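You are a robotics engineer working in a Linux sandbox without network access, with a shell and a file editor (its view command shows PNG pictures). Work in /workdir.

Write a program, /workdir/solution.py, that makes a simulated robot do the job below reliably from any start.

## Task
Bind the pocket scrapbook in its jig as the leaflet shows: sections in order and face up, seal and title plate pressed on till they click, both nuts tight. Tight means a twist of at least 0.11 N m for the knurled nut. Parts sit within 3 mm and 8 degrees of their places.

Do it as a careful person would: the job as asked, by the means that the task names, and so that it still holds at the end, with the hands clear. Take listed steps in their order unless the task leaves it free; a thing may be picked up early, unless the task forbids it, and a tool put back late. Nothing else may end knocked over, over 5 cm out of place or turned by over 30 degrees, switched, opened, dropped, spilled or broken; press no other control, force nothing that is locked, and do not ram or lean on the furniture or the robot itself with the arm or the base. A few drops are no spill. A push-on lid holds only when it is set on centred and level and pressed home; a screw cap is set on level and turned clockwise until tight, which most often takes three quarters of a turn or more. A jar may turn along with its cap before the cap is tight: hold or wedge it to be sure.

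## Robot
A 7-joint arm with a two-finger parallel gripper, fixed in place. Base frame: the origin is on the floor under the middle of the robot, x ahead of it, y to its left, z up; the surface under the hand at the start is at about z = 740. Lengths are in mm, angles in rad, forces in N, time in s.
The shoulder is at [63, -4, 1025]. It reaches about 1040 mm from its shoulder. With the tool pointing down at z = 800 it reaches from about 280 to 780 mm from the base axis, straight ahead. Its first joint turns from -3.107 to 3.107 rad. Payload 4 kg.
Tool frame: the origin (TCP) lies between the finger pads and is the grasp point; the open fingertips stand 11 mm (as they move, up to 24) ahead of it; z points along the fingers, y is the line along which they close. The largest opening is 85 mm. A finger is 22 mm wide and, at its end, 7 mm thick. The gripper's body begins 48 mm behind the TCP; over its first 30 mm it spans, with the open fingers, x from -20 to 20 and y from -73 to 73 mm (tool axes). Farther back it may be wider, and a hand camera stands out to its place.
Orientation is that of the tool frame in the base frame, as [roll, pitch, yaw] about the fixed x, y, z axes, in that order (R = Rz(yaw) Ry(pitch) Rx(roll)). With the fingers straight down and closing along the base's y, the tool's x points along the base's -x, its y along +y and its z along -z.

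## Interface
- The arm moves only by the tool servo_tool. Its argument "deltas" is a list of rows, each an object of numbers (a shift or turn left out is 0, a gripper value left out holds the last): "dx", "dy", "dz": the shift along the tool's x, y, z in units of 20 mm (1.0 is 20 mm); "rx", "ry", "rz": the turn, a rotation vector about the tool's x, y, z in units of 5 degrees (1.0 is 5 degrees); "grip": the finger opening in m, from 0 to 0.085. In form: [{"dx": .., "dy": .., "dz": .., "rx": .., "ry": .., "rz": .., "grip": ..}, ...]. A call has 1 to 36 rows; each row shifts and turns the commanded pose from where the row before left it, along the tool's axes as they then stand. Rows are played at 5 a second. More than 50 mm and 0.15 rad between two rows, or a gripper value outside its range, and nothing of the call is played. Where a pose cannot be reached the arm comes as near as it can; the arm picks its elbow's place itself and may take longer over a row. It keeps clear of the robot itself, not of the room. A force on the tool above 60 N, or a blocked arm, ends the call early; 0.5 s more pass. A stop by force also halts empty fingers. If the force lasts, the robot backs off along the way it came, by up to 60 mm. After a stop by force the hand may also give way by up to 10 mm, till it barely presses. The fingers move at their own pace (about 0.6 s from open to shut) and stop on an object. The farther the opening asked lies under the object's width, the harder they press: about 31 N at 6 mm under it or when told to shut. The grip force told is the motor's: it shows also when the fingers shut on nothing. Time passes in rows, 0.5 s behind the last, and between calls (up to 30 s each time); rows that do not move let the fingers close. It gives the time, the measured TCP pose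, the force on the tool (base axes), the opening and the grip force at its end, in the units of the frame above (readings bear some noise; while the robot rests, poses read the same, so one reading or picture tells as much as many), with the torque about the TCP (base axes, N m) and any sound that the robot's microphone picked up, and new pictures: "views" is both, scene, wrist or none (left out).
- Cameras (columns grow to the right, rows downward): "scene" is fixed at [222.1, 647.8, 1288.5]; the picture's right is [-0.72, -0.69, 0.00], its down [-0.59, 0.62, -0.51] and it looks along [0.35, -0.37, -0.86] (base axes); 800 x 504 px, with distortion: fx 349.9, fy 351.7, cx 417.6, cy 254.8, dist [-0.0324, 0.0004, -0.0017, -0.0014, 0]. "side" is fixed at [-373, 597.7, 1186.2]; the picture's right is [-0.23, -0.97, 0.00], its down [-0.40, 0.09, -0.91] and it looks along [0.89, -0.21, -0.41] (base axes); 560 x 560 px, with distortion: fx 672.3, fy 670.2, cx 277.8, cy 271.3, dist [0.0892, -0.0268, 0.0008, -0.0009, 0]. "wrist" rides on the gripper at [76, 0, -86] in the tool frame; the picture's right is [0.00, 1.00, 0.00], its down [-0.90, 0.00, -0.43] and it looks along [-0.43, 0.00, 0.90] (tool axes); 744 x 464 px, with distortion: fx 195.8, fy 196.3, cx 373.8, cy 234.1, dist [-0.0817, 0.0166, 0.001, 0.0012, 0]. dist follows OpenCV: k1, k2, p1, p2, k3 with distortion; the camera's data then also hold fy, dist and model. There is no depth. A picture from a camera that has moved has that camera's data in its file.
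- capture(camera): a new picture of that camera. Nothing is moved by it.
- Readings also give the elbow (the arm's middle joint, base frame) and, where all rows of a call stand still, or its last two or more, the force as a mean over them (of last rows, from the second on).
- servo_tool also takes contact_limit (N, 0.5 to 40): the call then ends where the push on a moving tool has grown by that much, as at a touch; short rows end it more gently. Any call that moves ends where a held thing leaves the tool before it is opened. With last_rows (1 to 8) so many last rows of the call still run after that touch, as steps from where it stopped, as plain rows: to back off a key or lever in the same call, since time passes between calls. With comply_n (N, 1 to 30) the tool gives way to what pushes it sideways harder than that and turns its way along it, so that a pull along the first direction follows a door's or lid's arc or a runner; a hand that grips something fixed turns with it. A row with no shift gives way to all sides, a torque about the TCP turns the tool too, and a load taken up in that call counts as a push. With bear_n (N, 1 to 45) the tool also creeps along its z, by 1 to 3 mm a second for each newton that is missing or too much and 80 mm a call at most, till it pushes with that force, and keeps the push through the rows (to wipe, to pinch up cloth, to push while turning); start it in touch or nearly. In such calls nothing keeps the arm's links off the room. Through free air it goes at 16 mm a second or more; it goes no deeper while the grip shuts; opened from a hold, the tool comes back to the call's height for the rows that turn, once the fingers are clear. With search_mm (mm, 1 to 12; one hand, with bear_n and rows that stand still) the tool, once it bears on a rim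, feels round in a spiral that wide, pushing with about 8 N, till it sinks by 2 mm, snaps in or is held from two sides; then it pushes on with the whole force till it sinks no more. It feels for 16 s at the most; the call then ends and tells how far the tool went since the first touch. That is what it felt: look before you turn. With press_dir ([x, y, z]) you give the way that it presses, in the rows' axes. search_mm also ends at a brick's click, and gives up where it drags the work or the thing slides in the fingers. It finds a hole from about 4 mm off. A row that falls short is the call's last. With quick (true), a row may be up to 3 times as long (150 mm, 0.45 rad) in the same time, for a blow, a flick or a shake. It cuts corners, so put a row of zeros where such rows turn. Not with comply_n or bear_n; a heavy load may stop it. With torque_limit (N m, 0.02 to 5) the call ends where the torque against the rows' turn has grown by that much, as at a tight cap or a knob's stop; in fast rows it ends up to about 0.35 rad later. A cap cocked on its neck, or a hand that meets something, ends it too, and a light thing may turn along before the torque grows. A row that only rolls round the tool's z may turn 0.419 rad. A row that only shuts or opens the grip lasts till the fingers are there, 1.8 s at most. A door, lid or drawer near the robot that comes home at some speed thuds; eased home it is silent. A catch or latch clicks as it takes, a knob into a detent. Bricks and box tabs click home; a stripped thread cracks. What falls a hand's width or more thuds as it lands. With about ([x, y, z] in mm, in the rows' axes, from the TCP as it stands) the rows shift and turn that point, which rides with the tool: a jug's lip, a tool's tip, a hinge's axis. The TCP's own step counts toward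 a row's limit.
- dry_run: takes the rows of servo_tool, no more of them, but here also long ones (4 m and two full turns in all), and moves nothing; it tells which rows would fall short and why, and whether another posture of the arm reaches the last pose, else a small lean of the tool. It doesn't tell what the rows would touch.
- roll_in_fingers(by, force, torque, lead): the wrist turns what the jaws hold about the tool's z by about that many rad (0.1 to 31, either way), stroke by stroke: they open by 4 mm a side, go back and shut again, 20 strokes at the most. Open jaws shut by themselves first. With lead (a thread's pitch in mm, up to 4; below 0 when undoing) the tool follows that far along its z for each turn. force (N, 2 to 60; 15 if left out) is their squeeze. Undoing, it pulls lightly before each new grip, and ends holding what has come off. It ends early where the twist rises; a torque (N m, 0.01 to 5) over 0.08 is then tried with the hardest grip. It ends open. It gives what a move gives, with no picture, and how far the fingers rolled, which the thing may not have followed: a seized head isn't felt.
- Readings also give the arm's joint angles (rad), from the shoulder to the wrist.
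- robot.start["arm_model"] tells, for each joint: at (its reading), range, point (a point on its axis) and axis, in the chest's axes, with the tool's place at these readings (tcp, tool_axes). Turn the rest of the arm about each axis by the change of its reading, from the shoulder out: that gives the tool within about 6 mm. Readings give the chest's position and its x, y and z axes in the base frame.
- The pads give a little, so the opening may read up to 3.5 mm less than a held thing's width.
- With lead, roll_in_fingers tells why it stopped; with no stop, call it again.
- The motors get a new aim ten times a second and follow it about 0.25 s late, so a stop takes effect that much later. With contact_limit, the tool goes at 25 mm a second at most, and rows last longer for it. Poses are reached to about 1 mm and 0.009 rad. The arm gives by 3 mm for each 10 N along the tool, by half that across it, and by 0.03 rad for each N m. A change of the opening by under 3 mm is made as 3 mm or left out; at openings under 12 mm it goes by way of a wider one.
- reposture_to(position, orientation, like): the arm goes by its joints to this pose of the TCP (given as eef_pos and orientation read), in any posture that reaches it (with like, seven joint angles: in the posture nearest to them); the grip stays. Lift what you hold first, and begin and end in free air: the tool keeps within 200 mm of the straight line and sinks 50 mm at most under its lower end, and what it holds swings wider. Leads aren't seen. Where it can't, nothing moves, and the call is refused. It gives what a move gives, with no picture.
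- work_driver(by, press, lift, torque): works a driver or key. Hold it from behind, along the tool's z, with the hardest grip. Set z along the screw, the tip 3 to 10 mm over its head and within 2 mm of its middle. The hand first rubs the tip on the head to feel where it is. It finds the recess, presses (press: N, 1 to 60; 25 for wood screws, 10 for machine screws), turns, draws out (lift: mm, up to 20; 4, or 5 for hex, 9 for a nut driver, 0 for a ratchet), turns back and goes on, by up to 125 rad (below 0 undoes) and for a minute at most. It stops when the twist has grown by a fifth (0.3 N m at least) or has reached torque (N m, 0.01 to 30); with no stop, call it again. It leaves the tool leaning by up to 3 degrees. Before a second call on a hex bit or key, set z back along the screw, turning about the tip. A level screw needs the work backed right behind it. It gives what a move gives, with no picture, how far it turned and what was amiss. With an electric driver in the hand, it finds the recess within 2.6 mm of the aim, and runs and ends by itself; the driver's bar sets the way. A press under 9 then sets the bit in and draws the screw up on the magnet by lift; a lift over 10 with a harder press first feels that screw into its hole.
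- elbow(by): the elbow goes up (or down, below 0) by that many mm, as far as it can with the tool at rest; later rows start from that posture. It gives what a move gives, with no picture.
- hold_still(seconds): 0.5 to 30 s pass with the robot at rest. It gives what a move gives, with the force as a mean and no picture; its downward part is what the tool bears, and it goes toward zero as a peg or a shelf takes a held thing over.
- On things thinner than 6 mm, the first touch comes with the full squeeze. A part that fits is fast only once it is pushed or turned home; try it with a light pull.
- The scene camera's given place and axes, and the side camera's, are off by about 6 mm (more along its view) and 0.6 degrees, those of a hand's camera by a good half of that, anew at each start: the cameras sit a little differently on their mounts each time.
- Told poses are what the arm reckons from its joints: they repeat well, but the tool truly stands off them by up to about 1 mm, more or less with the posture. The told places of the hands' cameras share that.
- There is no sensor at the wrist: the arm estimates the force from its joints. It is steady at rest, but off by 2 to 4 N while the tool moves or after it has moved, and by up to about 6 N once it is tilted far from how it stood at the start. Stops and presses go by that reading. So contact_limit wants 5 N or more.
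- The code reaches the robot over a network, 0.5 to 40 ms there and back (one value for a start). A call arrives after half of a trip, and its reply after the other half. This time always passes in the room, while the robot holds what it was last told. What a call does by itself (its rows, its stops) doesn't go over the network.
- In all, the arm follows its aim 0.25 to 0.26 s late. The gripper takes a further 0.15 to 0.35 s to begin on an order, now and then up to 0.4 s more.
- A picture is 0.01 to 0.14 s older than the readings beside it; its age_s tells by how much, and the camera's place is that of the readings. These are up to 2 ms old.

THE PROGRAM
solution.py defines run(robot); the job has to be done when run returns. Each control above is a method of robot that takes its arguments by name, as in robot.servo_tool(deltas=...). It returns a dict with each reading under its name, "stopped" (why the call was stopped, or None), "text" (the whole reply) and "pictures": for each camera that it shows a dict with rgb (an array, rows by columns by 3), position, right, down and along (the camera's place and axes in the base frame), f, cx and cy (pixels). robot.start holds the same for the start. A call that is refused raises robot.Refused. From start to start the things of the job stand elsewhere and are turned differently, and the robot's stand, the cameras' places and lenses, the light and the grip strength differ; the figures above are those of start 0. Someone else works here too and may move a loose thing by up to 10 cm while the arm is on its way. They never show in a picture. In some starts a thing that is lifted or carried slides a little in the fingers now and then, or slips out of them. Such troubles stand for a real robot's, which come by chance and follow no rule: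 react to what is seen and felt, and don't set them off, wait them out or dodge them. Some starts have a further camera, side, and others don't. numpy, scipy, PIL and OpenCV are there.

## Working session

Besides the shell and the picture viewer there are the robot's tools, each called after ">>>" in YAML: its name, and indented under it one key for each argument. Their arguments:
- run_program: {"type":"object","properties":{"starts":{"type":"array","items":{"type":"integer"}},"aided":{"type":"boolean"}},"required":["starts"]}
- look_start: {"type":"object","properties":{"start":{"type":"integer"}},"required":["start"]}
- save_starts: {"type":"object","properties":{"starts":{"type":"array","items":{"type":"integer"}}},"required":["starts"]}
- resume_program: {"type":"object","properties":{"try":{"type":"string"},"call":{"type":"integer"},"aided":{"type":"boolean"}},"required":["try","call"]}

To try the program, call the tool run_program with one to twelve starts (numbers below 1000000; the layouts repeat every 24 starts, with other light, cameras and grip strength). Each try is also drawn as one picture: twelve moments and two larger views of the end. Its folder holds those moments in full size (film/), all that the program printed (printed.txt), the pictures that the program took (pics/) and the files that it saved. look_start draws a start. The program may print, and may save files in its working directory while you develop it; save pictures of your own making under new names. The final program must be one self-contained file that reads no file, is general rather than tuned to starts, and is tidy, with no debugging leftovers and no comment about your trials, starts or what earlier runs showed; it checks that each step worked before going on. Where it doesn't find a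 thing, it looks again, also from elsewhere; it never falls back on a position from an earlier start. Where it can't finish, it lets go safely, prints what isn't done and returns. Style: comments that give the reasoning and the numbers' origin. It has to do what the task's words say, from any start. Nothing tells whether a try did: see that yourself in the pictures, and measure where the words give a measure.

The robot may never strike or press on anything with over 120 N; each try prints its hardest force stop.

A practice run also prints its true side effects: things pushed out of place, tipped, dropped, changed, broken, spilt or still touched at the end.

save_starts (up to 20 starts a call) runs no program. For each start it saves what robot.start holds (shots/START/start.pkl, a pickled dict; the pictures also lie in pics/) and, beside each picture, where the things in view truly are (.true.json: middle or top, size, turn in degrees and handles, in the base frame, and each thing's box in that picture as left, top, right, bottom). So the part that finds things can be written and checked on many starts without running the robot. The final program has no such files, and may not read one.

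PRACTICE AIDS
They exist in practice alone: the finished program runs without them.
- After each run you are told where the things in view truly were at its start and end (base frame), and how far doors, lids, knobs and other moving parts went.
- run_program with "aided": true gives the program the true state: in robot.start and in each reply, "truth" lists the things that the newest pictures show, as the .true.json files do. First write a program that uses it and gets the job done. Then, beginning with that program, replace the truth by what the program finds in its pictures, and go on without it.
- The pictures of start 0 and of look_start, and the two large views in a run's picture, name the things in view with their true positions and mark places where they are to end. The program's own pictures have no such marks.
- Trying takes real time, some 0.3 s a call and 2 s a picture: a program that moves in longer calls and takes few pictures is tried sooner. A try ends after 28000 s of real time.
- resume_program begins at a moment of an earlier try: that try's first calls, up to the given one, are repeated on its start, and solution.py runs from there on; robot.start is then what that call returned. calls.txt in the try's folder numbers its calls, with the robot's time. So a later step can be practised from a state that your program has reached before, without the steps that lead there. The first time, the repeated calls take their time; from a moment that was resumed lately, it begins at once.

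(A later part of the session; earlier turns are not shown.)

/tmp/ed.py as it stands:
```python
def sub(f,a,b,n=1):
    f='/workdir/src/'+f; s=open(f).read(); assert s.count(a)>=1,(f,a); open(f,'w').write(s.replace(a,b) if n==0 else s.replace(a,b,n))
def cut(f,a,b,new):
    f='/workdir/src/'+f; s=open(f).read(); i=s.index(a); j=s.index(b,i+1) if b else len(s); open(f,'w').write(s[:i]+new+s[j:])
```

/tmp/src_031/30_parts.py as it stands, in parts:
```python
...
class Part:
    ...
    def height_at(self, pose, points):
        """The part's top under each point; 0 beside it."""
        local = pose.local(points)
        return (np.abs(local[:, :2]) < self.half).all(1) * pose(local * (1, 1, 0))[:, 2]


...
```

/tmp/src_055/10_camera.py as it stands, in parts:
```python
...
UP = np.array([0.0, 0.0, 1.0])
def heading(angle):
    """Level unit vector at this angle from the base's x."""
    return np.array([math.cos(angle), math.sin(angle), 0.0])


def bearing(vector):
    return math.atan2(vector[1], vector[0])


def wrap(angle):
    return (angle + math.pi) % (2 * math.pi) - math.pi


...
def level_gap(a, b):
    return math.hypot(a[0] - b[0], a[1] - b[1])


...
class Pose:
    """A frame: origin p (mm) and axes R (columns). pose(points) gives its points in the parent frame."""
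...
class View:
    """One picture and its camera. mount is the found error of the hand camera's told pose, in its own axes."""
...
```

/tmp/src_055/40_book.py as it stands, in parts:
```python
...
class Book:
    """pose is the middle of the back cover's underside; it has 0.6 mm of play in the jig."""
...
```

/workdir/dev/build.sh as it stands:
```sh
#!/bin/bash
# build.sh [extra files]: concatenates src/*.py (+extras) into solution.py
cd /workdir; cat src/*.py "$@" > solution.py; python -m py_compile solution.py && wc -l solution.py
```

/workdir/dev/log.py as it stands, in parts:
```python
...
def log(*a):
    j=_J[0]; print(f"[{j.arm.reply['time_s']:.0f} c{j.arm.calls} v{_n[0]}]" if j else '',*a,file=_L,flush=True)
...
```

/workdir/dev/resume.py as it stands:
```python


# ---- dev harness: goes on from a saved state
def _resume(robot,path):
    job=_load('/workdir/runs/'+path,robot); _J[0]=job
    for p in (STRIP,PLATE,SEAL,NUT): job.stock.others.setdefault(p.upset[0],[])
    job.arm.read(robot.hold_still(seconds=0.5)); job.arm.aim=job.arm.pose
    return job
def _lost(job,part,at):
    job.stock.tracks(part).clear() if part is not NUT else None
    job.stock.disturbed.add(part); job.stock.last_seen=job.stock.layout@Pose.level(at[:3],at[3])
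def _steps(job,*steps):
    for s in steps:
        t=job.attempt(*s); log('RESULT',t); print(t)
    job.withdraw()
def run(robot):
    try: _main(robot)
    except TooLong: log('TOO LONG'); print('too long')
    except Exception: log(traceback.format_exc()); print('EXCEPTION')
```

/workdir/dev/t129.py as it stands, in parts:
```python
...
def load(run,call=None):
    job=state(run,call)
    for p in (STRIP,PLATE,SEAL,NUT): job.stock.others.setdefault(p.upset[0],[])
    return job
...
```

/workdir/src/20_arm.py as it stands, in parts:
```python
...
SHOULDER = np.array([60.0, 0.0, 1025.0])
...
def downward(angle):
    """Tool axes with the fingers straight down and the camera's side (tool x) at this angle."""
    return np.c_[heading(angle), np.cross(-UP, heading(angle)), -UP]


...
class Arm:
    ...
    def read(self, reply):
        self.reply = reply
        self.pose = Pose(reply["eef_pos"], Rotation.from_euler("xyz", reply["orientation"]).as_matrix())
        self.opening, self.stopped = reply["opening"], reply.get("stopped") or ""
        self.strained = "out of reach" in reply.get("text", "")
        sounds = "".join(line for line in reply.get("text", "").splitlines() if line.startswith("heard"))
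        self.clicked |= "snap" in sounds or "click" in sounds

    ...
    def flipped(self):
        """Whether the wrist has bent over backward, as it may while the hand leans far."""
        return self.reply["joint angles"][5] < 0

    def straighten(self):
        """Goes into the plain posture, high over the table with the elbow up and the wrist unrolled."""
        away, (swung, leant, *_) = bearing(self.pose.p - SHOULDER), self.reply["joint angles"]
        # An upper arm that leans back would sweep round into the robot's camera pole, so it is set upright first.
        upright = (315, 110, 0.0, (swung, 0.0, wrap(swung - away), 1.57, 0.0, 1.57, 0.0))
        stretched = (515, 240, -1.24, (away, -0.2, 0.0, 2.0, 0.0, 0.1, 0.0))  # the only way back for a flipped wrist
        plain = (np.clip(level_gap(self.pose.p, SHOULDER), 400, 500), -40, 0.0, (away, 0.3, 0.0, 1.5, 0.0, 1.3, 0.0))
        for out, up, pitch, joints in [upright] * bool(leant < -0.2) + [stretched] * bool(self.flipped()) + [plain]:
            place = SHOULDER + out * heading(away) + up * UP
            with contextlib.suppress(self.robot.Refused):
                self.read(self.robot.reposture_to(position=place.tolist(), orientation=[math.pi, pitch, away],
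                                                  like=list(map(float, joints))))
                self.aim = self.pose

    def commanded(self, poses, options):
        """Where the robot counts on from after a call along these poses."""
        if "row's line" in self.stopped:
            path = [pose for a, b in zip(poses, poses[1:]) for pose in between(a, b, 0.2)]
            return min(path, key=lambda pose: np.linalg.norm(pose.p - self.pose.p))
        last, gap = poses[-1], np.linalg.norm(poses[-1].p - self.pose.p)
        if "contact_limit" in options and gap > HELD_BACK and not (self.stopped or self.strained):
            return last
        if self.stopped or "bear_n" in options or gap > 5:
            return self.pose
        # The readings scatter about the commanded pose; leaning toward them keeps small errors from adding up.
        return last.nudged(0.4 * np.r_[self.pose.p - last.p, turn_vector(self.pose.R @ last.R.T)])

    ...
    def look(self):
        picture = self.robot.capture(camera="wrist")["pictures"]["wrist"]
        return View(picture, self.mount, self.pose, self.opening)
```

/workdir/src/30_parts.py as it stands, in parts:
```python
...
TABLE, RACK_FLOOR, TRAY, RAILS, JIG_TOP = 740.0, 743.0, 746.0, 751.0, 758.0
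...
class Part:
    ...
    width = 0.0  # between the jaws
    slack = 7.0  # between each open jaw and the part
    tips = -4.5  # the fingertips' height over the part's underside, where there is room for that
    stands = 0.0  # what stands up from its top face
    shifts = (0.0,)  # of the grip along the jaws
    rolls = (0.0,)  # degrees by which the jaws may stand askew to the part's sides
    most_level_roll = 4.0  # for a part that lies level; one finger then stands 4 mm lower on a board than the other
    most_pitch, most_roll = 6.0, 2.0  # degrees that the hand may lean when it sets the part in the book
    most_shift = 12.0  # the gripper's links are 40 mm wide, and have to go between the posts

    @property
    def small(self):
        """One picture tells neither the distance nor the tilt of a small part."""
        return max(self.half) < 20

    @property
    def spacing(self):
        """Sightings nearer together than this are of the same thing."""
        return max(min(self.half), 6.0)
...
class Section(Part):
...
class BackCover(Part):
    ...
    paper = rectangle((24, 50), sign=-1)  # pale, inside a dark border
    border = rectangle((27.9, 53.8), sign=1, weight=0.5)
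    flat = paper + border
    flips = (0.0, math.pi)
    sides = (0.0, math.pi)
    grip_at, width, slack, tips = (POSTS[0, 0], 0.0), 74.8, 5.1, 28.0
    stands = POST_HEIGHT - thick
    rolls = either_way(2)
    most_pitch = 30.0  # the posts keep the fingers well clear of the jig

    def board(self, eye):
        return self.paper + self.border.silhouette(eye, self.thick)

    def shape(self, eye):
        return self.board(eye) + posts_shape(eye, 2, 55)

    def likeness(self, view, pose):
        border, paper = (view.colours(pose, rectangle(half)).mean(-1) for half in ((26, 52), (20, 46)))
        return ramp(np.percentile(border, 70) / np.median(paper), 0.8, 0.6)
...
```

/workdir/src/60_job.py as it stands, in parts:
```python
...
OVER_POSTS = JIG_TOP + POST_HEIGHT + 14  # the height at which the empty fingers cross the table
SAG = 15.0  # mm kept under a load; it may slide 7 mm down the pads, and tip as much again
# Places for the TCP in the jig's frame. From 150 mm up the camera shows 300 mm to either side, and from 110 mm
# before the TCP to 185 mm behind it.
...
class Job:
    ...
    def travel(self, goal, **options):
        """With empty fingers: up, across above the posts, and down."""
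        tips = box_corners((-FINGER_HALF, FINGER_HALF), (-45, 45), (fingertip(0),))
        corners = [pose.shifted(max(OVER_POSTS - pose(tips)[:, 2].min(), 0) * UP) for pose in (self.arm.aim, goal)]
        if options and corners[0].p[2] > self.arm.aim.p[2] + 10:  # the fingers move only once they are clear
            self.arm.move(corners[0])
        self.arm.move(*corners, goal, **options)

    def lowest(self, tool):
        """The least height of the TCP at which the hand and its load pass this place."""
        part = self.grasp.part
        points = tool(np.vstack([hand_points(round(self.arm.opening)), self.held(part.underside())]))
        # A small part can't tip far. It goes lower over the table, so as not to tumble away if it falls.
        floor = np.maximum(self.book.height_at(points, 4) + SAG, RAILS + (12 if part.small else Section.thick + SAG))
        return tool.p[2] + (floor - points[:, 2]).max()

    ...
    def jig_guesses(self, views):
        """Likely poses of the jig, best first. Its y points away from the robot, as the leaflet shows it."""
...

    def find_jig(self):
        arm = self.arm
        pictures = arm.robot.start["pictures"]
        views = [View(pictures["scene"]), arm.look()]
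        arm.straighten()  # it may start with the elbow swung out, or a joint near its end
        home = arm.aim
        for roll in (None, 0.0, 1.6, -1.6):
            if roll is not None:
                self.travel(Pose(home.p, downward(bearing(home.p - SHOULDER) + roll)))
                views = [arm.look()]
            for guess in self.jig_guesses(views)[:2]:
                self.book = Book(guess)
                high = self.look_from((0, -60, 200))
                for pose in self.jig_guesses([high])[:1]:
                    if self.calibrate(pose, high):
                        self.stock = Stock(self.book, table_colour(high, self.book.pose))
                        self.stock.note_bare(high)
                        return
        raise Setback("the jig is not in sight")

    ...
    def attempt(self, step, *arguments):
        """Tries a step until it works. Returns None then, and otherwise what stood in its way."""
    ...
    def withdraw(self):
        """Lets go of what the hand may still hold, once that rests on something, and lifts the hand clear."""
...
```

```bash
cd /workdir && grep -n "SAG" src/*.py && python - <<'E'
import sys; sys.path.insert(0,'/tmp')
from ed import *
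sub('60_job.py',"SAG = 15.0  # mm kept under a load; it may slide 7 mm down the pads, and tip as much again\n","")
sub('60_job.py',"""        floor = np.maximum(self.book.height_at(points, 4) + SAG, RAILS + (12 if part.small else Section.thick + SAG))
""","""        over_table = RAILS + (12 if part.small else Section.thick + Section.sag)
        floor = np.maximum(self.book.height_at(points, part.sag / 4) + part.sag, over_table)
""")
sub('30_parts.py',"""    most_shift = 12.0  # the gripper's links are 40 mm wide, and have to go between the posts
""","""    most_shift = 12.0  # the gripper's links are 40 mm wide, and have to go between the posts
    sag = 15.0  # mm kept under it in carrying; it may slide 7 mm down the pads, and tip as much again
""")
sub('30_parts.py',"""    most_pitch = 30.0  # the posts keep the fingers well clear of the jig
""","""    most_pitch = 30.0  # the posts keep the fingers well clear of the jig
    sag = 34.0  # the posts can slide far along the pads, and its free edge swings 47 mm from them
""")
E
grep -n "SAG\|\.sag" src/*.py; bash dev/build.sh dev/log.py; cat runs/060_start263/calls.txt | head -8
```

```text
src/60_job.py:6:SAG = 15.0  # mm kept under a load; it may slide 7 mm down the pads, and tip as much again
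src/60_job.py:54:        floor = np.maximum(self.book.height_at(points, 4) + SAG, RAILS + (12 if part.small else Section.thick + SAG))
src/60_job.py:53:        over_table = RAILS + (12 if part.small else Section.thick + Section.sag)
src/60_job.py:54:        floor = np.maximum(self.book.height_at(points, part.sag / 4) + part.sag, over_table)
2700 solution.py
1 0.1 s capture
2 4.0 s reposture_to
3 8.3 s elbow
4 9.1 s elbow
5 9.9 s elbow
6 10.8 s elbow
7 18.9 s servo_tool
8 18.9 s capture
```

```bash
cd /workdir && cat > /tmp/m.py <<'E'
def _main(robot):
    job=Job(robot); arm=job.arm
    log(np.round(arm.reply["joint angles"],2), arm.reply["elbow"])
    arm.straighten()
    log(np.round(arm.reply["joint angles"],2), arm.reply["elbow"], arm.pose.p)
    print(np.round(arm.reply["joint angles"],2), arm.reply["elbow"], arm.pose.p)
E
bash dev/build.sh dev/log.py dev/resume.py /tmp/m.py
```

```text
2725 solution.py
```

>>> resume_program:
  try: "060_start263"
  call: 1

```text
start 263: the program ran to its end; ended at 9 s after 2 calls; force stops 1, the hardest at 72 N; side effects: pressed on the robot itself with the arm or base; picture: runs/064_start263/film.png
truly, at the start (base frame, mm): binding jig middle [350.0, 527.0, 751.0], turned -45.0 degrees; back cover middle [145.0, 513.0, 781.0], turned 54.0 degrees; road map section middle [564.0, 375.0, 753.0], turned -53.0 degrees; marbled section middle [51.0, 665.0, 753.0], turned -50.0 degrees; ledger section middle [455.0, 288.0, 753.0], turned -49.0 degrees; bus ticket section middle [270.0, 616.0, 753.0], turned -52.0 degrees; postage section middle [619.0, 306.0, 753.0], turned -53.0 degrees; music section middle [106.0, 597.0, 753.0], turned -50.0 degrees; blue patterned section middle [509.0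, 444.0, 753.0], turned -49.0 degrees; moth section middle [160.0, 753.0, 753.0], turned -52.0 degrees; dictionary section middle [509.0, 219.0, 753.0], turned -53.0 degrees; shell section middle [215.0, 684.0, 753.0], turned -50.0 degrees; front cover middle [400.0, 357.0, 753.0], turned -51.0 degrees; brass spine strip middle [435.0, 627.0, 752.0], turned 34.0 degrees; bee seal medallion middle [231.0, 410.0, 754.0], turned -49.0 degrees; title plate middle [273.0, 362.0, 753.0], turned -49.0 degrees
truly, at the end (base frame, mm): binding jig middle [350.0, 527.0, 751.0], turned -45.0 degrees; back cover middle [145.0, 513.0, 781.0], turned 54.0 degrees; road map section middle [564.0, 375.0, 753.0], turned -53.0 degrees; marbled section middle [51.0, 665.0, 753.0], turned -50.0 degrees; ledger section middle [455.0, 288.0, 753.0], turned -49.0 degrees; bus ticket section middle [270.0, 616.0, 753.0], turned -52.0 degrees; postage section middle [619.0, 306.0, 753.0], turned -53.0 degrees; music section middle [106.0, 597.0, 753.0], turned -50.0 degrees; blue patterned section middle [509.0, 444.0, 753.0], turned -49.0 degrees; moth section middle [160.0, 753.0, 753.0], turned -52.0 degrees; dictionary section middle [509.0, 219.0, 753.0], turned -53.0 degrees; shell section middle [215.0, 684.0, 753.0], turned -50.0 degrees; front cover middle [400.0, 357.0, 753.0], turned -51.0 degrees; brass spine strip middle [435.0, 627.0, 752.0], turned 34.0 degrees; bee seal medallion middle [231.0, 410.0, 754.0], turned -49.0 degrees; title plate middle [273.0, 362.0, 753.0], turned -49.0 degrees
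[-1.34 -0.15 -1.29  1.76 -0.26  1.4  -0.59] [35.2, 63.9, 1439.9] [ 357.7   81.6 1087. ]
```

```bash
cd /workdir && cat runs/064_start263/log.txt | head; cat runs/064_start263/calls.txt | head; ls runs/064_start263 runs/064_start263/film; ls runs | tail -5; head -8 runs/060_start263/log.txt | cut -c1-250
```

```text
[0 c0 v0] [-1.88 -0.62 -1.34  1.89 -0.61  1.44 -2.46] [125.9, 241.9, 1363.0]
[6 c1 v0] STOP the arm was blocked (hand on something outside); the commanded pose is now the measured one (351.0,68.5,1090.7 y-41.8 t2.6) [-31.7, 9.6, 2.1] 85.2
[9 c2 v0] STOP the force on the tool passed its limit at 72 N (the readings are from after the stop); the commanded pose is n (357.7,81.6,1087.0 y-39.0 t6.8) [0.0, 0.1, 0.1] 85.2
[9 c2 v0]   straighten swivel 0.25
[9 c2 v0] [-1.34 -0.15 -1.29  1.76 -0.26  1.4  -0.59] [35.2, 63.9, 1439.9] [ 357.7   81.6 1087. ]
1 0.1 s capture
2 6.3 s reposture_to
3 9.2 s reposture_to
runs/064_start263:
calls.txt
data.jsonl
film
film.png
log.txt
pics
printed.txt
solution.py

runs/064_start263/film:
00_0s.png
01_0s.png
02_0s.png
03_6s.png
04_6s.png
05_6s.png
06_6s.png
07_6s.png
08_6s.png
09_9s.png
10_9s.png
11_9s.png
060_start263
060_start266
060_start269
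060_start271
064_start263
[0 c0 v0] == find_jig cpu 1
[4 c2 v1] STOP the arm was blocked (upper arm on the robot's body); the commanded pose is now the measured one (334.7,9.0,1002.9 y-160.9 t3.8) [0.3, 1.9, -0.2] 85.2
[4 c2 v1]   straighten swivel 0.48
[4 c2 v1]   elbow 0.48
[19 c8 v2]   elbow 0.55
[36 c17 v6]   elbow 0.94
[42 c21 v7]   elbow 0.44
[48 c24 v8] cal True [349.77 525.98 758.  ] -45.21 [ 2.96  4.05 -3.46 -0.4  -0.01 -0.03]
```

View /workdir/runs/064_start263/film.png

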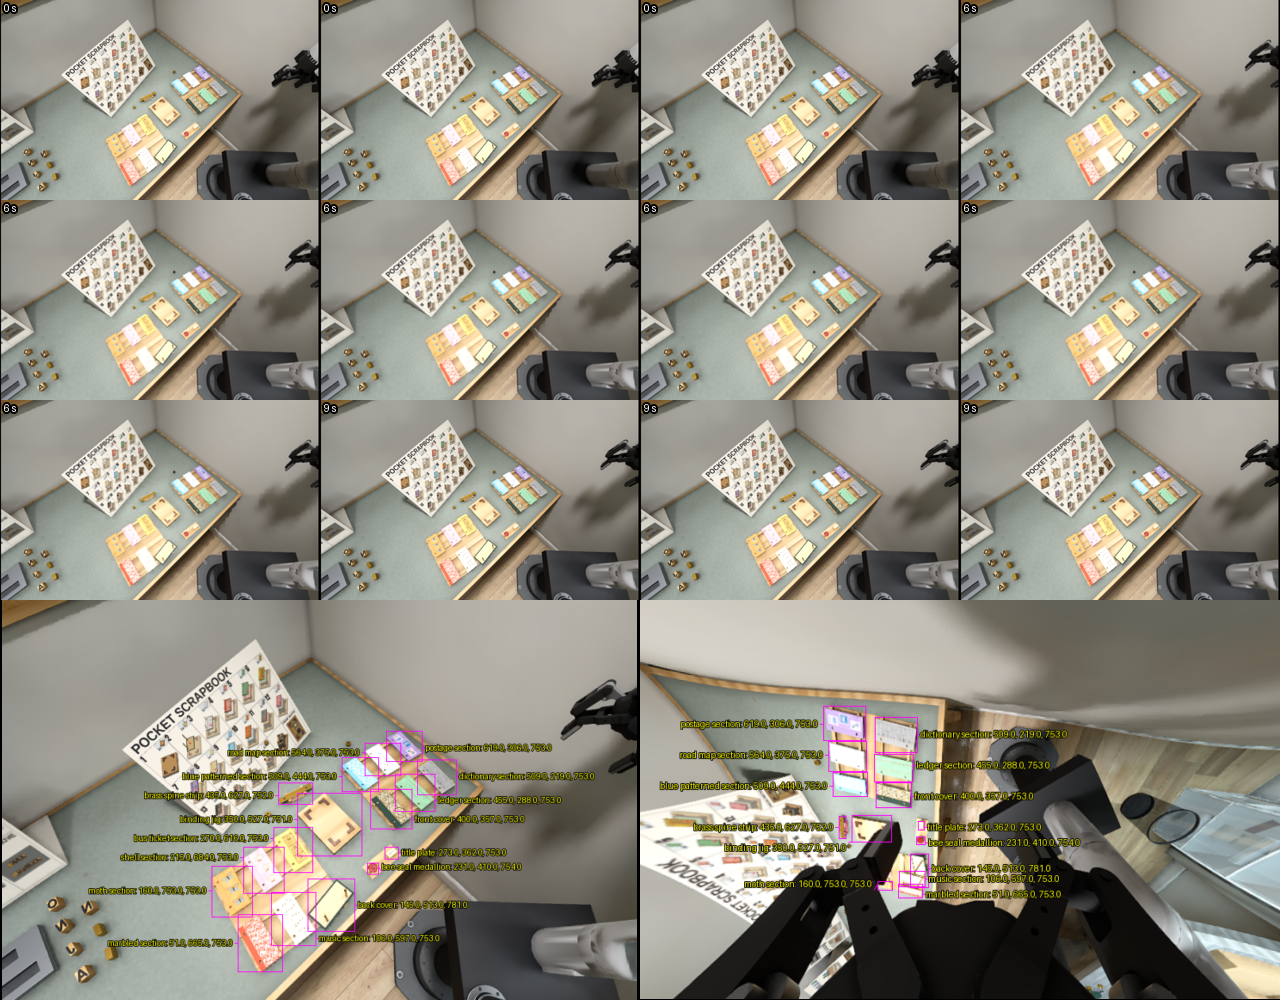

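```bash
cd /workdir && ls shots | tr '\n' ' ' && python - <<'E'
import pickle,glob,numpy as np
np.set_printoptions(precision=2,suppress=True,linewidth=200)
rows=[]
for f in glob.glob('shots/*/start.pkl'):
    s=pickle.load(open(f,'rb')); n=int(f.split('/')[1])
    p=np.array(s['eef_pos']); 
    rows.append((s['joint angles'][1],n,n%24,p,np.round(s['orientation'],2),np.array(s['joint angles']),np.array(s['elbow']),np.arctan2(p[1],p[0]-60),np.hypot(p[1],p[0]-60)))
rows.sort(key=lambda r:r[0])
for r in rows[:14]+rows[-6:]: print(*r[1:7],round(r[7],2),round(r[8]))
print(len(rows))
print(s['arm_model'])
E
```

```text
0 1 10 11 12 13 14 15 16 17 18 19 191 2 20 21 215 22 23 239 24 25 26 263 287 3 311 4 48 49 5 5001 5002 5003 5004 5005 5006 5007 5008 5009 5010 5011 5012 5013 5014 5015 5016 5017 5018 5019 5020 5021 5022 5023 5024 5025 5026 5027 5028 5029 5030 5031 5032 5033 5034 5035 5036 5037 5038 5039 5040 6 7 8 9 49 1 [ 496.7  -11.4 1071.7] [3.14 0.   3.14] [ 2.28 -0.74  1.53  1.44  0.75  1.69  2.48] [ 251.  -205.1 1339.1] -0.03 437
263 23 [ 373.4   51.3 1009. ] [ 3.14  0.   -3.14] [-1.88 -0.62 -1.34  1.89 -0.61  1.44 -2.46] [ 126.8  242.  1363. ] 0.16 318
11 11 [ 120.8  356.5 1082. ] [-3.14  0.   -3.14] [ 1.39  0.12 -0.01  1.61  0.    1.41  1.74] [  75.2   48.9 1442.1] 1.4 362
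5037 21 [  60.2  371.6 1087.1] [3.14 0.   3.14] [ 1.55  0.14 -0.02  1.57  0.    1.43  1.57] [  67.    59.8 1441. ] 1.57 372
5015 23 [ 332.7  259.1 1069. ] [-3.14  0.   -3.14] [ 0.66  0.17 -0.12  1.6   0.02  1.38  2.36] [ 118.1   38.  1439.9] 0.76 376
5001 9 [ 347.9  253.4 1083.5] [3.14 0.   3.14] [ 0.55  0.18 -0.2   1.54  0.04  1.42  2.38] [ 126.9   34.9 1439. ] 0.72 384
48 0 [ 160.   386.5 1056.2] [ 3.14  0.   -3.14] [ 1.31  0.22 -0.    1.57  0.    1.35  1.83] [  89.   88. 1435.] 1.32 399
5020 4 [ 406.8 -197.5 1090.3] [3.14 0.   3.14] [-0.01  0.23  0.66  1.5  -0.14  1.46 -2.47] [ 157.9   -8.1 1434.1] -0.52 399
5019 3 [ 270.7 -356.4 1078. ] [ 3.14  0.   -3.14] [-1.04  0.25  0.    1.47 -0.    1.43 -2.1 ] [ 108.   -92.2 1433.1] -1.04 414
5029 13 [ 447.1 -107.5 1041.2] [ 3.14  0.   -3.14] [ 0.19  0.25  0.6   1.62 -0.14  1.31 -2.71] [ 168.1   14.2 1431. ] -0.27 402
5003 11 [ 396.2  174.5 1010.3] [-3.14  0.   -3.14] [-0.    0.26 -0.6   1.73  0.16  1.2   2.5 ] [ 164.8   -7.1 1431.8] 0.48 379
191 23 [ 393.7  237.8 1077.8] [-3.14  0.    3.14] [ 0.31  0.26 -0.41  1.47  0.11  1.43  2.42] [ 164.1   26.9 1432. ] 0.62 410
5021 5 [ 311.   338.5 1078.4] [-3.14  0.    3.14] [ 0.91  0.27 -0.03  1.44  0.01  1.44  2.2 ] [ 132.    83.  1431.1] 0.93 421
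26 2 [ 422.3  181.2 1081.9] [3.14 0.   3.14] [ 0.04  0.27 -0.56  1.47  0.14  1.44  2.54] [ 170.2   -1.1 1431.2] 0.46 405
5035 19 [ 498.3 -216.9  997.8] [3.14 0.   3.14] [-0.07  0.51  0.64  1.43 -0.31  1.31 -2.42] [ 267.   -19.9 1391. ] -0.46 489
5039 23 [497.4 218.7 998.4] [-3.14  0.   -3.14] [ 0.16  0.52 -0.49  1.39  0.24  1.29  2.48] [ 262.8   27.1 1393. ] 0.46 489
5028 12 [ 508.1  153.5 1013.3] [ 3.14 -0.   -3.14] [-0.16  0.55 -0.82  1.41  0.4   1.36  2.48] [ 270.8  -42.  1386.9] 0.33 474
5014 22 [542.6  14.3 985. ] [-3.14  0.   -3.14] [-0.53  0.66 -1.01  1.43  0.56  1.35  2.65] [ 274.9 -137.1 1358.9] 0.03 483
13 13 [542.7  74.8 980.5] [-3.14  0.    3.14] [-0.4   0.68 -0.99  1.42  0.57  1.35  2.52] [ 295.  -108.  1356.9] 0.15 488
19 19 [ 491.4  -34.9 1025.9] [3.14 0.   3.14] [-0.85  0.87 -1.65  1.51  0.87  1.66  2.41] [ 260.1 -246.1 1301. ] -0.08 433
75
{'at': [0.30875, 0.26442, -0.41015, 1.47184, 0.10577, 1.42646, 2.42025], 'range': [[-3.05433, 3.05433], [-2.19911, 2.19911], [-3.05433, 3.05433], [0.03491, 2.53073], [-3.05433, 3.05433], [-2.04204, 2.04204], [-3.05433, 3.05433]], 'point': [[60.0, 0.0, -128.4], [61.6, -5.1, 0.0], [115.9, 5.5, 203.1], [164.2, 27.0, 406.8], [315.0, 168.1, 377.6], [393.6, 237.4, 362.5], [393.6, 237.6, 195.0]], 'axis': [[0.0, 0.0, 1.0], [-0.3039, 0.9527, 0.0], [-0.249, -0.0794, -0.9653], [-0.6453, 0.7568, 0.1042], [-0.7433, -0.6535, 0.1432], [-0.6603, 0.751, -0.0002], [-0.0006, -0.0002, 1.0]], 'slides': [False, False, False, False, False, False, False], 'tcp': [393.7, 237.6, 53.0], 'tool_axes': [[-1.0, 0.0002, -0.0006], [0.0002, 1.0, 0.0002], [0.0006, 0.0002, -1.0]]}
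```

```bash
cd /workdir && python - <<'E'
import pickle,glob,json,numpy as np
np.set_printoptions(precision=2,suppress=True,linewidth=200)
rows=[]
for f in glob.glob('shots/*/start.pkl'):
    s=pickle.load(open(f,'rb')); n=int(f.split('/')[1])
    jig=None
    for t in glob.glob(f'shots/{n}/pics/*.true.json'):
        d=json.load(open(t)); L=d if isinstance(d,list) else d.get('things',d)
        for o in L:
            if 'jig' in o['name']: jig=o
    if jig is None: print('nojig',n); continue
    p=np.array(s['eef_pos']); j=np.array(jig.get('middle'))
    a,b=np.arctan2(p[1],p[0]-60),np.arctan2(j[1],j[0]-60)
    yaw=np.radians([v for k,v in jig.items() if 'turn' in k][0]); c,sn=np.cos(yaw),np.sin(yaw)
    loc=np.array([[c,sn],[-sn,c]])@(p-j)[:2]
    rows.append((abs(a-b),n,n%24,round(a,2),round(b,2),round(np.hypot(j[1],j[0]-60)),loc.round(),p[2]))
rows.sort(key=lambda r:-r[0])
for r in rows[:12]: print(*r[1:])
print(np.percentile([r[4] for r in rows],[0,5,50,95,100]),np.percentile([r[5] for r in rows],[0,5,50,95,100]))
print(sorted(abs(r[6][0]) for r in rows)[-12:])
E
```

```text
Traceback (most recent call last):
  File "<stdin>", line 13, in <module>
IndexError: too many indices for array: array is 0-dimensional, but 1 were indexed
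```

```bash
cd /workdir && head -c 700 shots/263/pics/000_scene.true.json
```

```text
{"time_s": 0.0, "things": [{"name": "binding jig", "centre": [350.0, 527.0, 751.0], "size": [100.0, 150.0, 23.0], "yaw": -45.0, "tilt": 0, "foot_top_z": [740.0, 763.0], "box": [372, 243, 453, 322]}, {"name": "back cover", "centre": [145.0, 513.0, 781.0], "size": [56.0, 108.0, 63.0], "yaw": 54.0, "tilt": 9, "foot_top_z": [743.0, 819.0], "box": [385, 351, 444, 417]}, {"name": "road map section", "centre": [564.0, 375.0, 753.0], "size": [54.0, 106.0, 4.0], "yaw": -53.0, "tilt": 0, "foot_top_z": [751.0, 755.0], "box": [457, 180, 502, 221]}, {"name": "marbled section", "centre": [51.0, 665.0, 753.0], "size": [54.0, 106.0, 4.0], "yaw": -50.0, "tilt": 0, "foot_top_z": [751.0, 755.0], "box": [297, 3
```

```bash
cd /workdir && python - <<'E'
import pickle,glob,json,numpy as np
np.set_printoptions(precision=2,suppress=True,linewidth=200)
rows=[]
for f in glob.glob('shots/*/start.pkl'):
    s=pickle.load(open(f,'rb')); n=int(f.split('/')[1])
    jig=None
    for t in glob.glob(f'shots/{n}/pics/*.true.json'):
        for o in json.load(open(t))['things']:
            if 'jig' in o['name']: jig=o
    if jig is None: print('nojig',n); continue
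    p=np.array(s['eef_pos']); j=np.array(jig['centre'])
    a,b=np.arctan2(p[1],p[0]-60),np.arctan2(j[1],j[0]-60)
    yaw=np.radians(jig['yaw']); c,sn=np.cos(yaw),np.sin(yaw)
    loc=np.array([[c,sn],[-sn,c]])@(p-j)[:2]
    rows.append((abs(a-b),n,n%24,round(a,2),round(b,2),round(np.hypot(j[1],j[0]-60)),loc.round(),p[2]))
rows.sort(key=lambda r:-r[0])
for r in rows[:12]: print(*r[1:])
print(np.percentile([r[4] for r in rows],[0,5,50,95,100]),np.percentile([r[5] for r in rows],[0,5,50,95,100]))
print(np.array(sorted(abs(r[6][0]) for r in rows)[-12:]))
E
```

```text
49 1 -0.03 0.91 595 [  72. -481.] 1071.7
5026 10 -0.46 0.45 558 [ 281. -373.] 1030.2
263 23 0.16 1.07 602 [ 353. -320.] 1009.0
5014 22 0.03 0.91 595 [ 118. -456.] 985.0
5036 20 0.12 0.98 566 [  82. -422.] 1060.4
23 23 0.28 1.07 602 [ 361. -225.] 1008.4
5012 20 0.2 0.98 566 [  78. -390.] 1087.1
5034 18 1.59 0.81 627 [-312. -310.] 1038.3
5005 13 -0.59 0.18 582 [ 120. -390.] 1047.0
5024 8 0.27 1.03 595 [-89. 403.] 1091.4
5 5 0.18 0.94 553 [  54. -377.] 1069.6
5035 19 -0.46 0.27 584 [  87. -385.] 997.8
[-0.99 -0.99  0.91  1.18  1.29] [495. 540. 595. 605. 627.]
[295. 298. 303. 312. 322. 334. 353. 361. 361. 365. 371. 386.]
```

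```bash
cd /workdir && python - <<'E'
import sys; sys.path.insert(0,'/tmp')
from ed import *
cut('20_arm.py',"    def straighten(self):","    def commanded(",'''    def straighten(self, toward=None):
        """Goes into the plain posture, with the elbow up and the wrist unrolled: where it is, or toward a point."""
        toward, (swung, leant, *_, rolled) = self.pose.p if toward is None else toward, self.reply["joint angles"]
        here, away = bearing(self.pose.p - SHOULDER), bearing(toward - SHOULDER)
        # Each is the TCP's bearing, distance and height from the shoulder, the tool's pitch, and the joints' angles.
        # An upper arm that leans back would sweep round into the robot's camera pole, so it is set upright first.
        upright = (here, 270, -45, 0.0, (swung, 0.0, wrap(swung - here), 2.1, 0.0, 1.04, rolled))
        stretched = (away, 515, 240, -1.24, (away, -0.2, 0.0, 2.0, 0.0, 0.1, 0.0))  # the way back for a flipped wrist
        plain = (away, np.clip(level_gap(toward, SHOULDER), 400, 500), -40, 0.0, (away, 0.3, 0.0, 1.5, 0.0, 1.3, 0.0))
        for angle, out, up, pitch, joints in [upright] * bool(leant < -0.2) + [stretched] * bool(self.flipped()) + [plain]:
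            place, yaw = SHOULDER + out * heading(angle) + up * UP, wrap(angle + joints[-1])
            with contextlib.suppress(self.robot.Refused):
                self.read(self.robot.reposture_to(position=place.tolist(), orientation=[math.pi, pitch, float(yaw)],
                                                  like=list(map(float, joints))))
                self.aim = self.pose

''')
cut('60_job.py',"    def find_jig(self):","                self.book = Book(guess)",'''    def find_jig(self):
        arm = self.arm
        home, views = arm.pose.p, [View(arm.robot.start["pictures"]["scene"]), arm.look()]
        for roll in (None, 0.0, 1.6, -1.6):
            if roll is not None:
                arm.straighten(home)
                self.travel(Pose(arm.aim.p, downward(bearing(home - SHOULDER) + roll)))
                views = [arm.look()]
            for guess in self.jig_guesses(views)[:2]:
                arm.straighten(guess.p)  # the arm may start with its elbow swung out, or too near a wall to roll there
''')
E
grep -n "straighten" dev/log.py; sed -n '/def find_jig/,/def calibrate/p' src/60_job.py
cat > /tmp/m.py <<'E'
def _main(robot):
    job=Job(robot); arm=job.arm
    print(job.attempt(job.find_jig))
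    print(job.attempt(job.lay_back_cover))
    job.withdraw()
E
bash dev/build.sh dev/log.py dev/resume.py /tmp/m.py; ls runs | grep -E "start(49|23|19)$"
```

```text
126:hook(Arm,'straighten',lambda r,self:log('  straighten swivel',round(self.swivel(),2)))
    def find_jig(self):
        arm = self.arm
        home, views = arm.pose.p, [View(arm.robot.start["pictures"]["scene"]), arm.look()]
        for roll in (None, 0.0, 1.6, -1.6):
            if roll is not None:
                arm.straighten(home)
                self.travel(Pose(arm.aim.p, downward(bearing(home - SHOULDER) + roll)))
                views = [arm.look()]
            for guess in self.jig_guesses(views)[:2]:
                arm.straighten(guess.p)  # the arm may start with its elbow swung out, or too near a wall to roll there
                self.book = Book(guess)
                high = self.look_from((0, -60, 200))
                for pose in self.jig_guesses([high])[:1]:
                    if self.calibrate(pose, high):
                        self.stock = Stock(self.book, table_colour(high, self.book.pose))
                        self.stock.note_bare(high)
                        return
        raise Setback("the jig is not in sight")

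    def calibrate(self, guess, high):
2725 solution.py
009_start19
009_start23
```

>>> resume_program:
  try: "060_start263"
  call: 1

```text
start 263: the program ran to its end; ended at 23 s after 25 calls; force stops 0; side effects: none; picture: runs/065_start263/film.png
truly, at the start (base frame, mm): binding jig middle [350.0, 527.0, 751.0], turned -45.0 degrees; back cover middle [145.0, 513.0, 781.0], turned 54.0 degrees; road map section middle [564.0, 375.0, 753.0], turned -53.0 degrees; marbled section middle [51.0, 665.0, 753.0], turned -50.0 degrees; ledger section middle [455.0, 288.0, 753.0], turned -49.0 degrees; bus ticket section middle [270.0, 616.0, 753.0], turned -52.0 degrees; postage section middle [619.0, 306.0, 753.0], turned -53.0 degrees; music section middle [106.0, 597.0, 753.0], turned -50.0 degrees; blue patterned section middle [509.0, 444.0, 753.0], turned -49.0 degrees; moth section middle [160.0, 753.0, 753.0], turned -52.0 degrees; dictionary section middle [509.0, 219.0, 753.0], turned -53.0 degrees; shell section middle [215.0, 684.0, 753.0], turned -50.0 degrees; front cover middle [400.0, 357.0, 753.0], turned -51.0 degrees; brass spine strip middle [435.0, 627.0, 752.0], turned 34.0 degrees; bee seal medallion middle [231.0, 410.0, 754.0], turned -49.0 degrees; title plate middle [273.0, 362.0, 753.0], turned -49.0 degrees
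truly, at the end (base frame, mm): binding jig middle [350.0, 527.0, 751.0], turned -45.0 degrees; back cover middle [145.0, 513.0, 781.0], turned 54.0 degrees; road map section middle [564.0, 375.0, 753.0], turned -53.0 degrees; marbled section middle [51.0, 665.0, 753.0], turned -50.0 degrees; ledger section middle [455.0, 288.0, 753.0], turned -49.0 degrees; bus ticket section middle [270.0, 616.0, 753.0], turned -52.0 degrees; postage section middle [619.0, 306.0, 753.0], turned -53.0 degrees; music section middle [106.0, 597.0, 753.0], turned -50.0 degrees; blue patterned section middle [509.0, 444.0, 753.0], turned -49.0 degrees; moth section middle [160.0, 753.0, 753.0], turned -52.0 degrees; dictionary section middle [509.0, 219.0, 753.0], turned -53.0 degrees; shell section middle [215.0, 684.0, 753.0], turned -50.0 degrees; front cover middle [400.0, 357.0, 753.0], turned -51.0 degrees; brass spine strip middle [435.0, 627.0, 752.0], turned 34.0 degrees; bee seal medallion middle [231.0, 410.0, 754.0], turned -49.0 degrees; title plate middle [273.0, 362.0, 753.0], turned -49.0 degrees
EXCEPTION caught
EXCEPTION caught
EXCEPTION caught
EXCEPTION caught
EXCEPTION caught
EXCEPTION caught
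EXCEPTION caught
EXCEPTION caught
EXCEPTION caught
EXCEPTION caught
EXCEPTION caught
EXCEPTION caught
'scene'
EXCEPTION caught
EXCEPTION caught
EXCEPTION caught
EXCEPTION caught
EXCEPTION caught
EXCEPTION caught
EXCEPTION caught
EXCEPTION caught
EXCEPTION caught
EXCEPTION caught
EXCEPTION caught
EXCEPTION caught
'NoneType' object has no attribute 'pose'
```

```bash
cd /workdir && python - <<'E'
import sys; sys.path.insert(0,'/tmp')
from ed import *
sub('60_job.py','''[View(arm.robot.start["pictures"]["scene"]), arm.look()]''','''[View(arm.robot.capture(camera="scene")["pictures"]["scene"]), arm.look()]''')
E
bash dev/build.sh dev/log.py dev/resume.py /tmp/m.py
```

```text
2725 solution.py
```

>>> resume_program:
  try: "060_start263"
  call: 1

```text
start 263: the program ran to its end; ended at 82 s after 62 calls; force stops 0; side effects: none; picture: runs/066_start263/film.png
truly, at the start (base frame, mm): binding jig middle [350.0, 527.0, 751.0], turned -45.0 degrees; back cover middle [145.0, 513.0, 781.0], turned 54.0 degrees; road map section middle [564.0, 375.0, 753.0], turned -53.0 degrees; marbled section middle [51.0, 665.0, 753.0], turned -50.0 degrees; ledger section middle [455.0, 288.0, 753.0], turned -49.0 degrees; bus ticket section middle [270.0, 616.0, 753.0], turned -52.0 degrees; postage section middle [619.0, 306.0, 753.0], turned -53.0 degrees; music section middle [106.0, 597.0, 753.0], turned -50.0 degrees; blue patterned section middle [509.0, 444.0, 753.0], turned -49.0 degrees; moth section middle [160.0, 753.0, 753.0], turned -52.0 degrees; dictionary section middle [509.0, 219.0, 753.0], turned -53.0 degrees; shell section middle [215.0, 684.0, 753.0], turned -50.0 degrees; front cover middle [400.0, 357.0, 753.0], turned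 -51.0 degrees; brass spine strip middle [435.0, 627.0, 752.0], turned 34.0 degrees; bee seal medallion middle [231.0, 410.0, 754.0], turned -49.0 degrees; title plate middle [273.0, 362.0, 753.0], turned -49.0 degrees
truly, at the end (base frame, mm): binding jig middle [350.0, 527.0, 751.0], turned -45.0 degrees; back cover middle [145.0, 513.0, 781.0], turned 54.0 degrees; road map section middle [564.0, 375.0, 753.0], turned -53.0 degrees; marbled section middle [51.0, 665.0, 753.0], turned -50.0 degrees; ledger section middle [455.0, 288.0, 753.0], turned -49.0 degrees; bus ticket section middle [270.0, 616.0, 753.0], turned -52.0 degrees; postage section middle [619.0, 306.0, 753.0], turned -53.0 degrees; music section middle [106.0, 597.0, 753.0], turned -50.0 degrees; blue patterned section middle [509.0, 444.0, 753.0], turned -49.0 degrees; moth section middle [160.0, 753.0, 753.0], turned -52.0 degrees; dictionary section middle [509.0, 219.0, 753.0], turned -53.0 degrees; shell section middle [215.0, 684.0, 753.0], turned -50.0 degrees; front cover middle [400.0, 357.0, 753.0], turned -51.0 degrees; brass spine strip middle [435.0, 627.0, 752.0], turned 34.0 degrees; bee seal medallion middle [231.0, 410.0, 754.0], turned -49.0 degrees; title plate middle [273.0, 362.0, 753.0], turned -49.0 degrees
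EXCEPTION caught
EXCEPTION caught
EXCEPTION caught
EXCEPTION caught
EXCEPTION caught
EXCEPTION caught
EXCEPTION caught
EXCEPTION caught
EXCEPTION caught
EXCEPTION caught
EXCEPTION caught
EXCEPTION caught
<lambda>() takes 2 positional arguments but 3 were given
EXCEPTION caught
EXCEPTION caught
EXCEPTION caught
EXCEPTION caught
EXCEPTION caught
EXCEPTION caught
EXCEPTION caught
EXCEPTION caught
EXCEPTION caught
EXCEPTION caught
EXCEPTION caught
EXCEPTION caught
'NoneType' object has no attribute 'pose'
```

```bash
cd /workdir && cut -c1-200 runs/066_start263/log.txt | head -40; head -8 runs/066_start263/calls.txt; ls runs | grep -E "_start(49|48|5014|13)$"
```

```text
[0 c0 v0] == find_jig cpu 0
[14 c3 v1] EXCEPTION Traceback (most recent call last):
  File "solution.py", line 2619, in g
    try: return f(*a,**k)
                ~^^^^^^^^
  File "solution.py", line 1809, in find_jig
    arm.straighten(guess.p)  # the arm may start with its elbow swung out, or too near a wall to roll there
    ~~~~~~~~~~~~~~^^^^^^^^^
  File "solution.py", line 2582, in new
    if after: after(r,*a,**k)
              ~~~~~^^^^^^^^^^
TypeError: <lambda>() takes 2 positional arguments but 3 were given

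[14 c3 v1]  recover NoneType (301.2,438.1,984.6 y60.9 t0.3) 85.2
[19 c6 v2] EXCEPTION Traceback (most recent call last):
  File "solution.py", line 2619, in g
    try: return f(*a,**k)
                ~^^^^^^^^
  File "solution.py", line 1809, in find_jig
    arm.straighten(guess.p)  # the arm may start with its elbow swung out, or too near a wall to roll there
    ~~~~~~~~~~~~~~^^^^^^^^^
  File "solution.py", line 2582, in new
    if after: after(r,*a,**k)
              ~~~~~^^^^^^^^^^
TypeError: <lambda>() takes 2 positional arguments but 3 were given

[19 c6 v2]  recover NoneType (301.3,437.9,984.8 y60.9 t0.3) 85.2
[24 c9 v3] EXCEPTION Traceback (most recent call last):
  File "solution.py", line 2619, in g
    try: return f(*a,**k)
                ~^^^^^^^^
  File "solution.py", line 1809, in find_jig
    arm.straighten(guess.p)  # the arm may start with its elbow swung out, or too near a wall to roll there
    ~~~~~~~~~~~~~~^^^^^^^^^
  File "solution.py", line 2582, in new
    if after: after(r,*a,**k)
              ~~~~~^^^^^^^^^^
TypeError: <lambda>() takes 2 positional arguments but 3 were given

[24 c9 v3]  recover NoneType (301.3,437.9,984.8 y60.9 t0.3) 85.2
1 0.1 s capture
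2 0.1 s capture
3 0.1 s capture
4 5.7 s reposture_to
5 13.7 s reposture_to
6 14.6 s servo_tool
7 14.6 s capture
8 14.6 s capture
009_start13
```

```bash
cd /workdir && sed -i "s/hook(Arm,'straighten',lambda r,self:/hook(Arm,'straighten',lambda r,self,*a:/" dev/log.py && bash dev/build.sh dev/log.py && grep -n "== \|Setback\|recover\|STOP" runs/055_start250/log.txt | cut -c1-170 | head -30; cat dev/t129.py | head -60
```

```text
2701 solution.py
1:[0 c0 v0] == find_jig cpu 0
4:[36 c17 v8] == lay_back_cover cpu 6
36:[120 c81 v21]  recover NoneType (-12.7,-0.9,824.2 y174.8 t15.1) 73.9
49:[180 c129 v30] == new cpu 18
67:[254 c181 v55] == thread road map section cpu 36
81:[285 c208 v65] == thread marbled section cpu 38
95:[319 c235 v73] == thread ledger section cpu 39
109:[350 c260 v81] == thread bus ticket section cpu 41
119:[486 c320 v111]  recover NoneType (294.5,0.4,862.9 y90.1 t0.1) 0.0
135:[563 c357 v121] STOP stopped in row 1: the held thing left the tool; the commanded pose is now the measured one (-70.5,80.0,776.5 y83.6 t21.7) [-0.4, -0.5, 0.0] 44.0
137:[563 c357 v121]  recover NoneType (-70.5,80.0,776.5 y83.6 t21.7) 44.0
from st import *
def load(run,call=None):
    job=state(run,call)
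    for p in (STRIP,PLATE,SEAL,NUT): job.stock.others.setdefault(p.upset[0],[])
    return job
def scan(run,call,part,ns,half=270,rests=(TABLE,RAILS),forms=None):
    job=load(run,call); job.stock.last_seen=job.stock.layout
    for n in ns:
        v=lv(pick(run,n),None)
        for form in forms or (part,*part.upset):
            job.stock.others[form]=[]; t=time.time()
            r=job.stock.note(v,form,v.camera.p,half,rests)
            if r: print(n,form.name,[(PP(t.pose,job.stock.layout),round(float(t.quality),2)) for t in r],f'{time.time()-t:.1f}s',flush=True)
if __name__=='__main__':
    scan('035_start223',441,STRIP,[155,156,157,158,159,160,173,174,175,176,177,178,179,180],forms=STRIP.upset)
    scan('034_start213',488,PLATE,[165,166,167,170,172,173,174,175,176,177,178])
```

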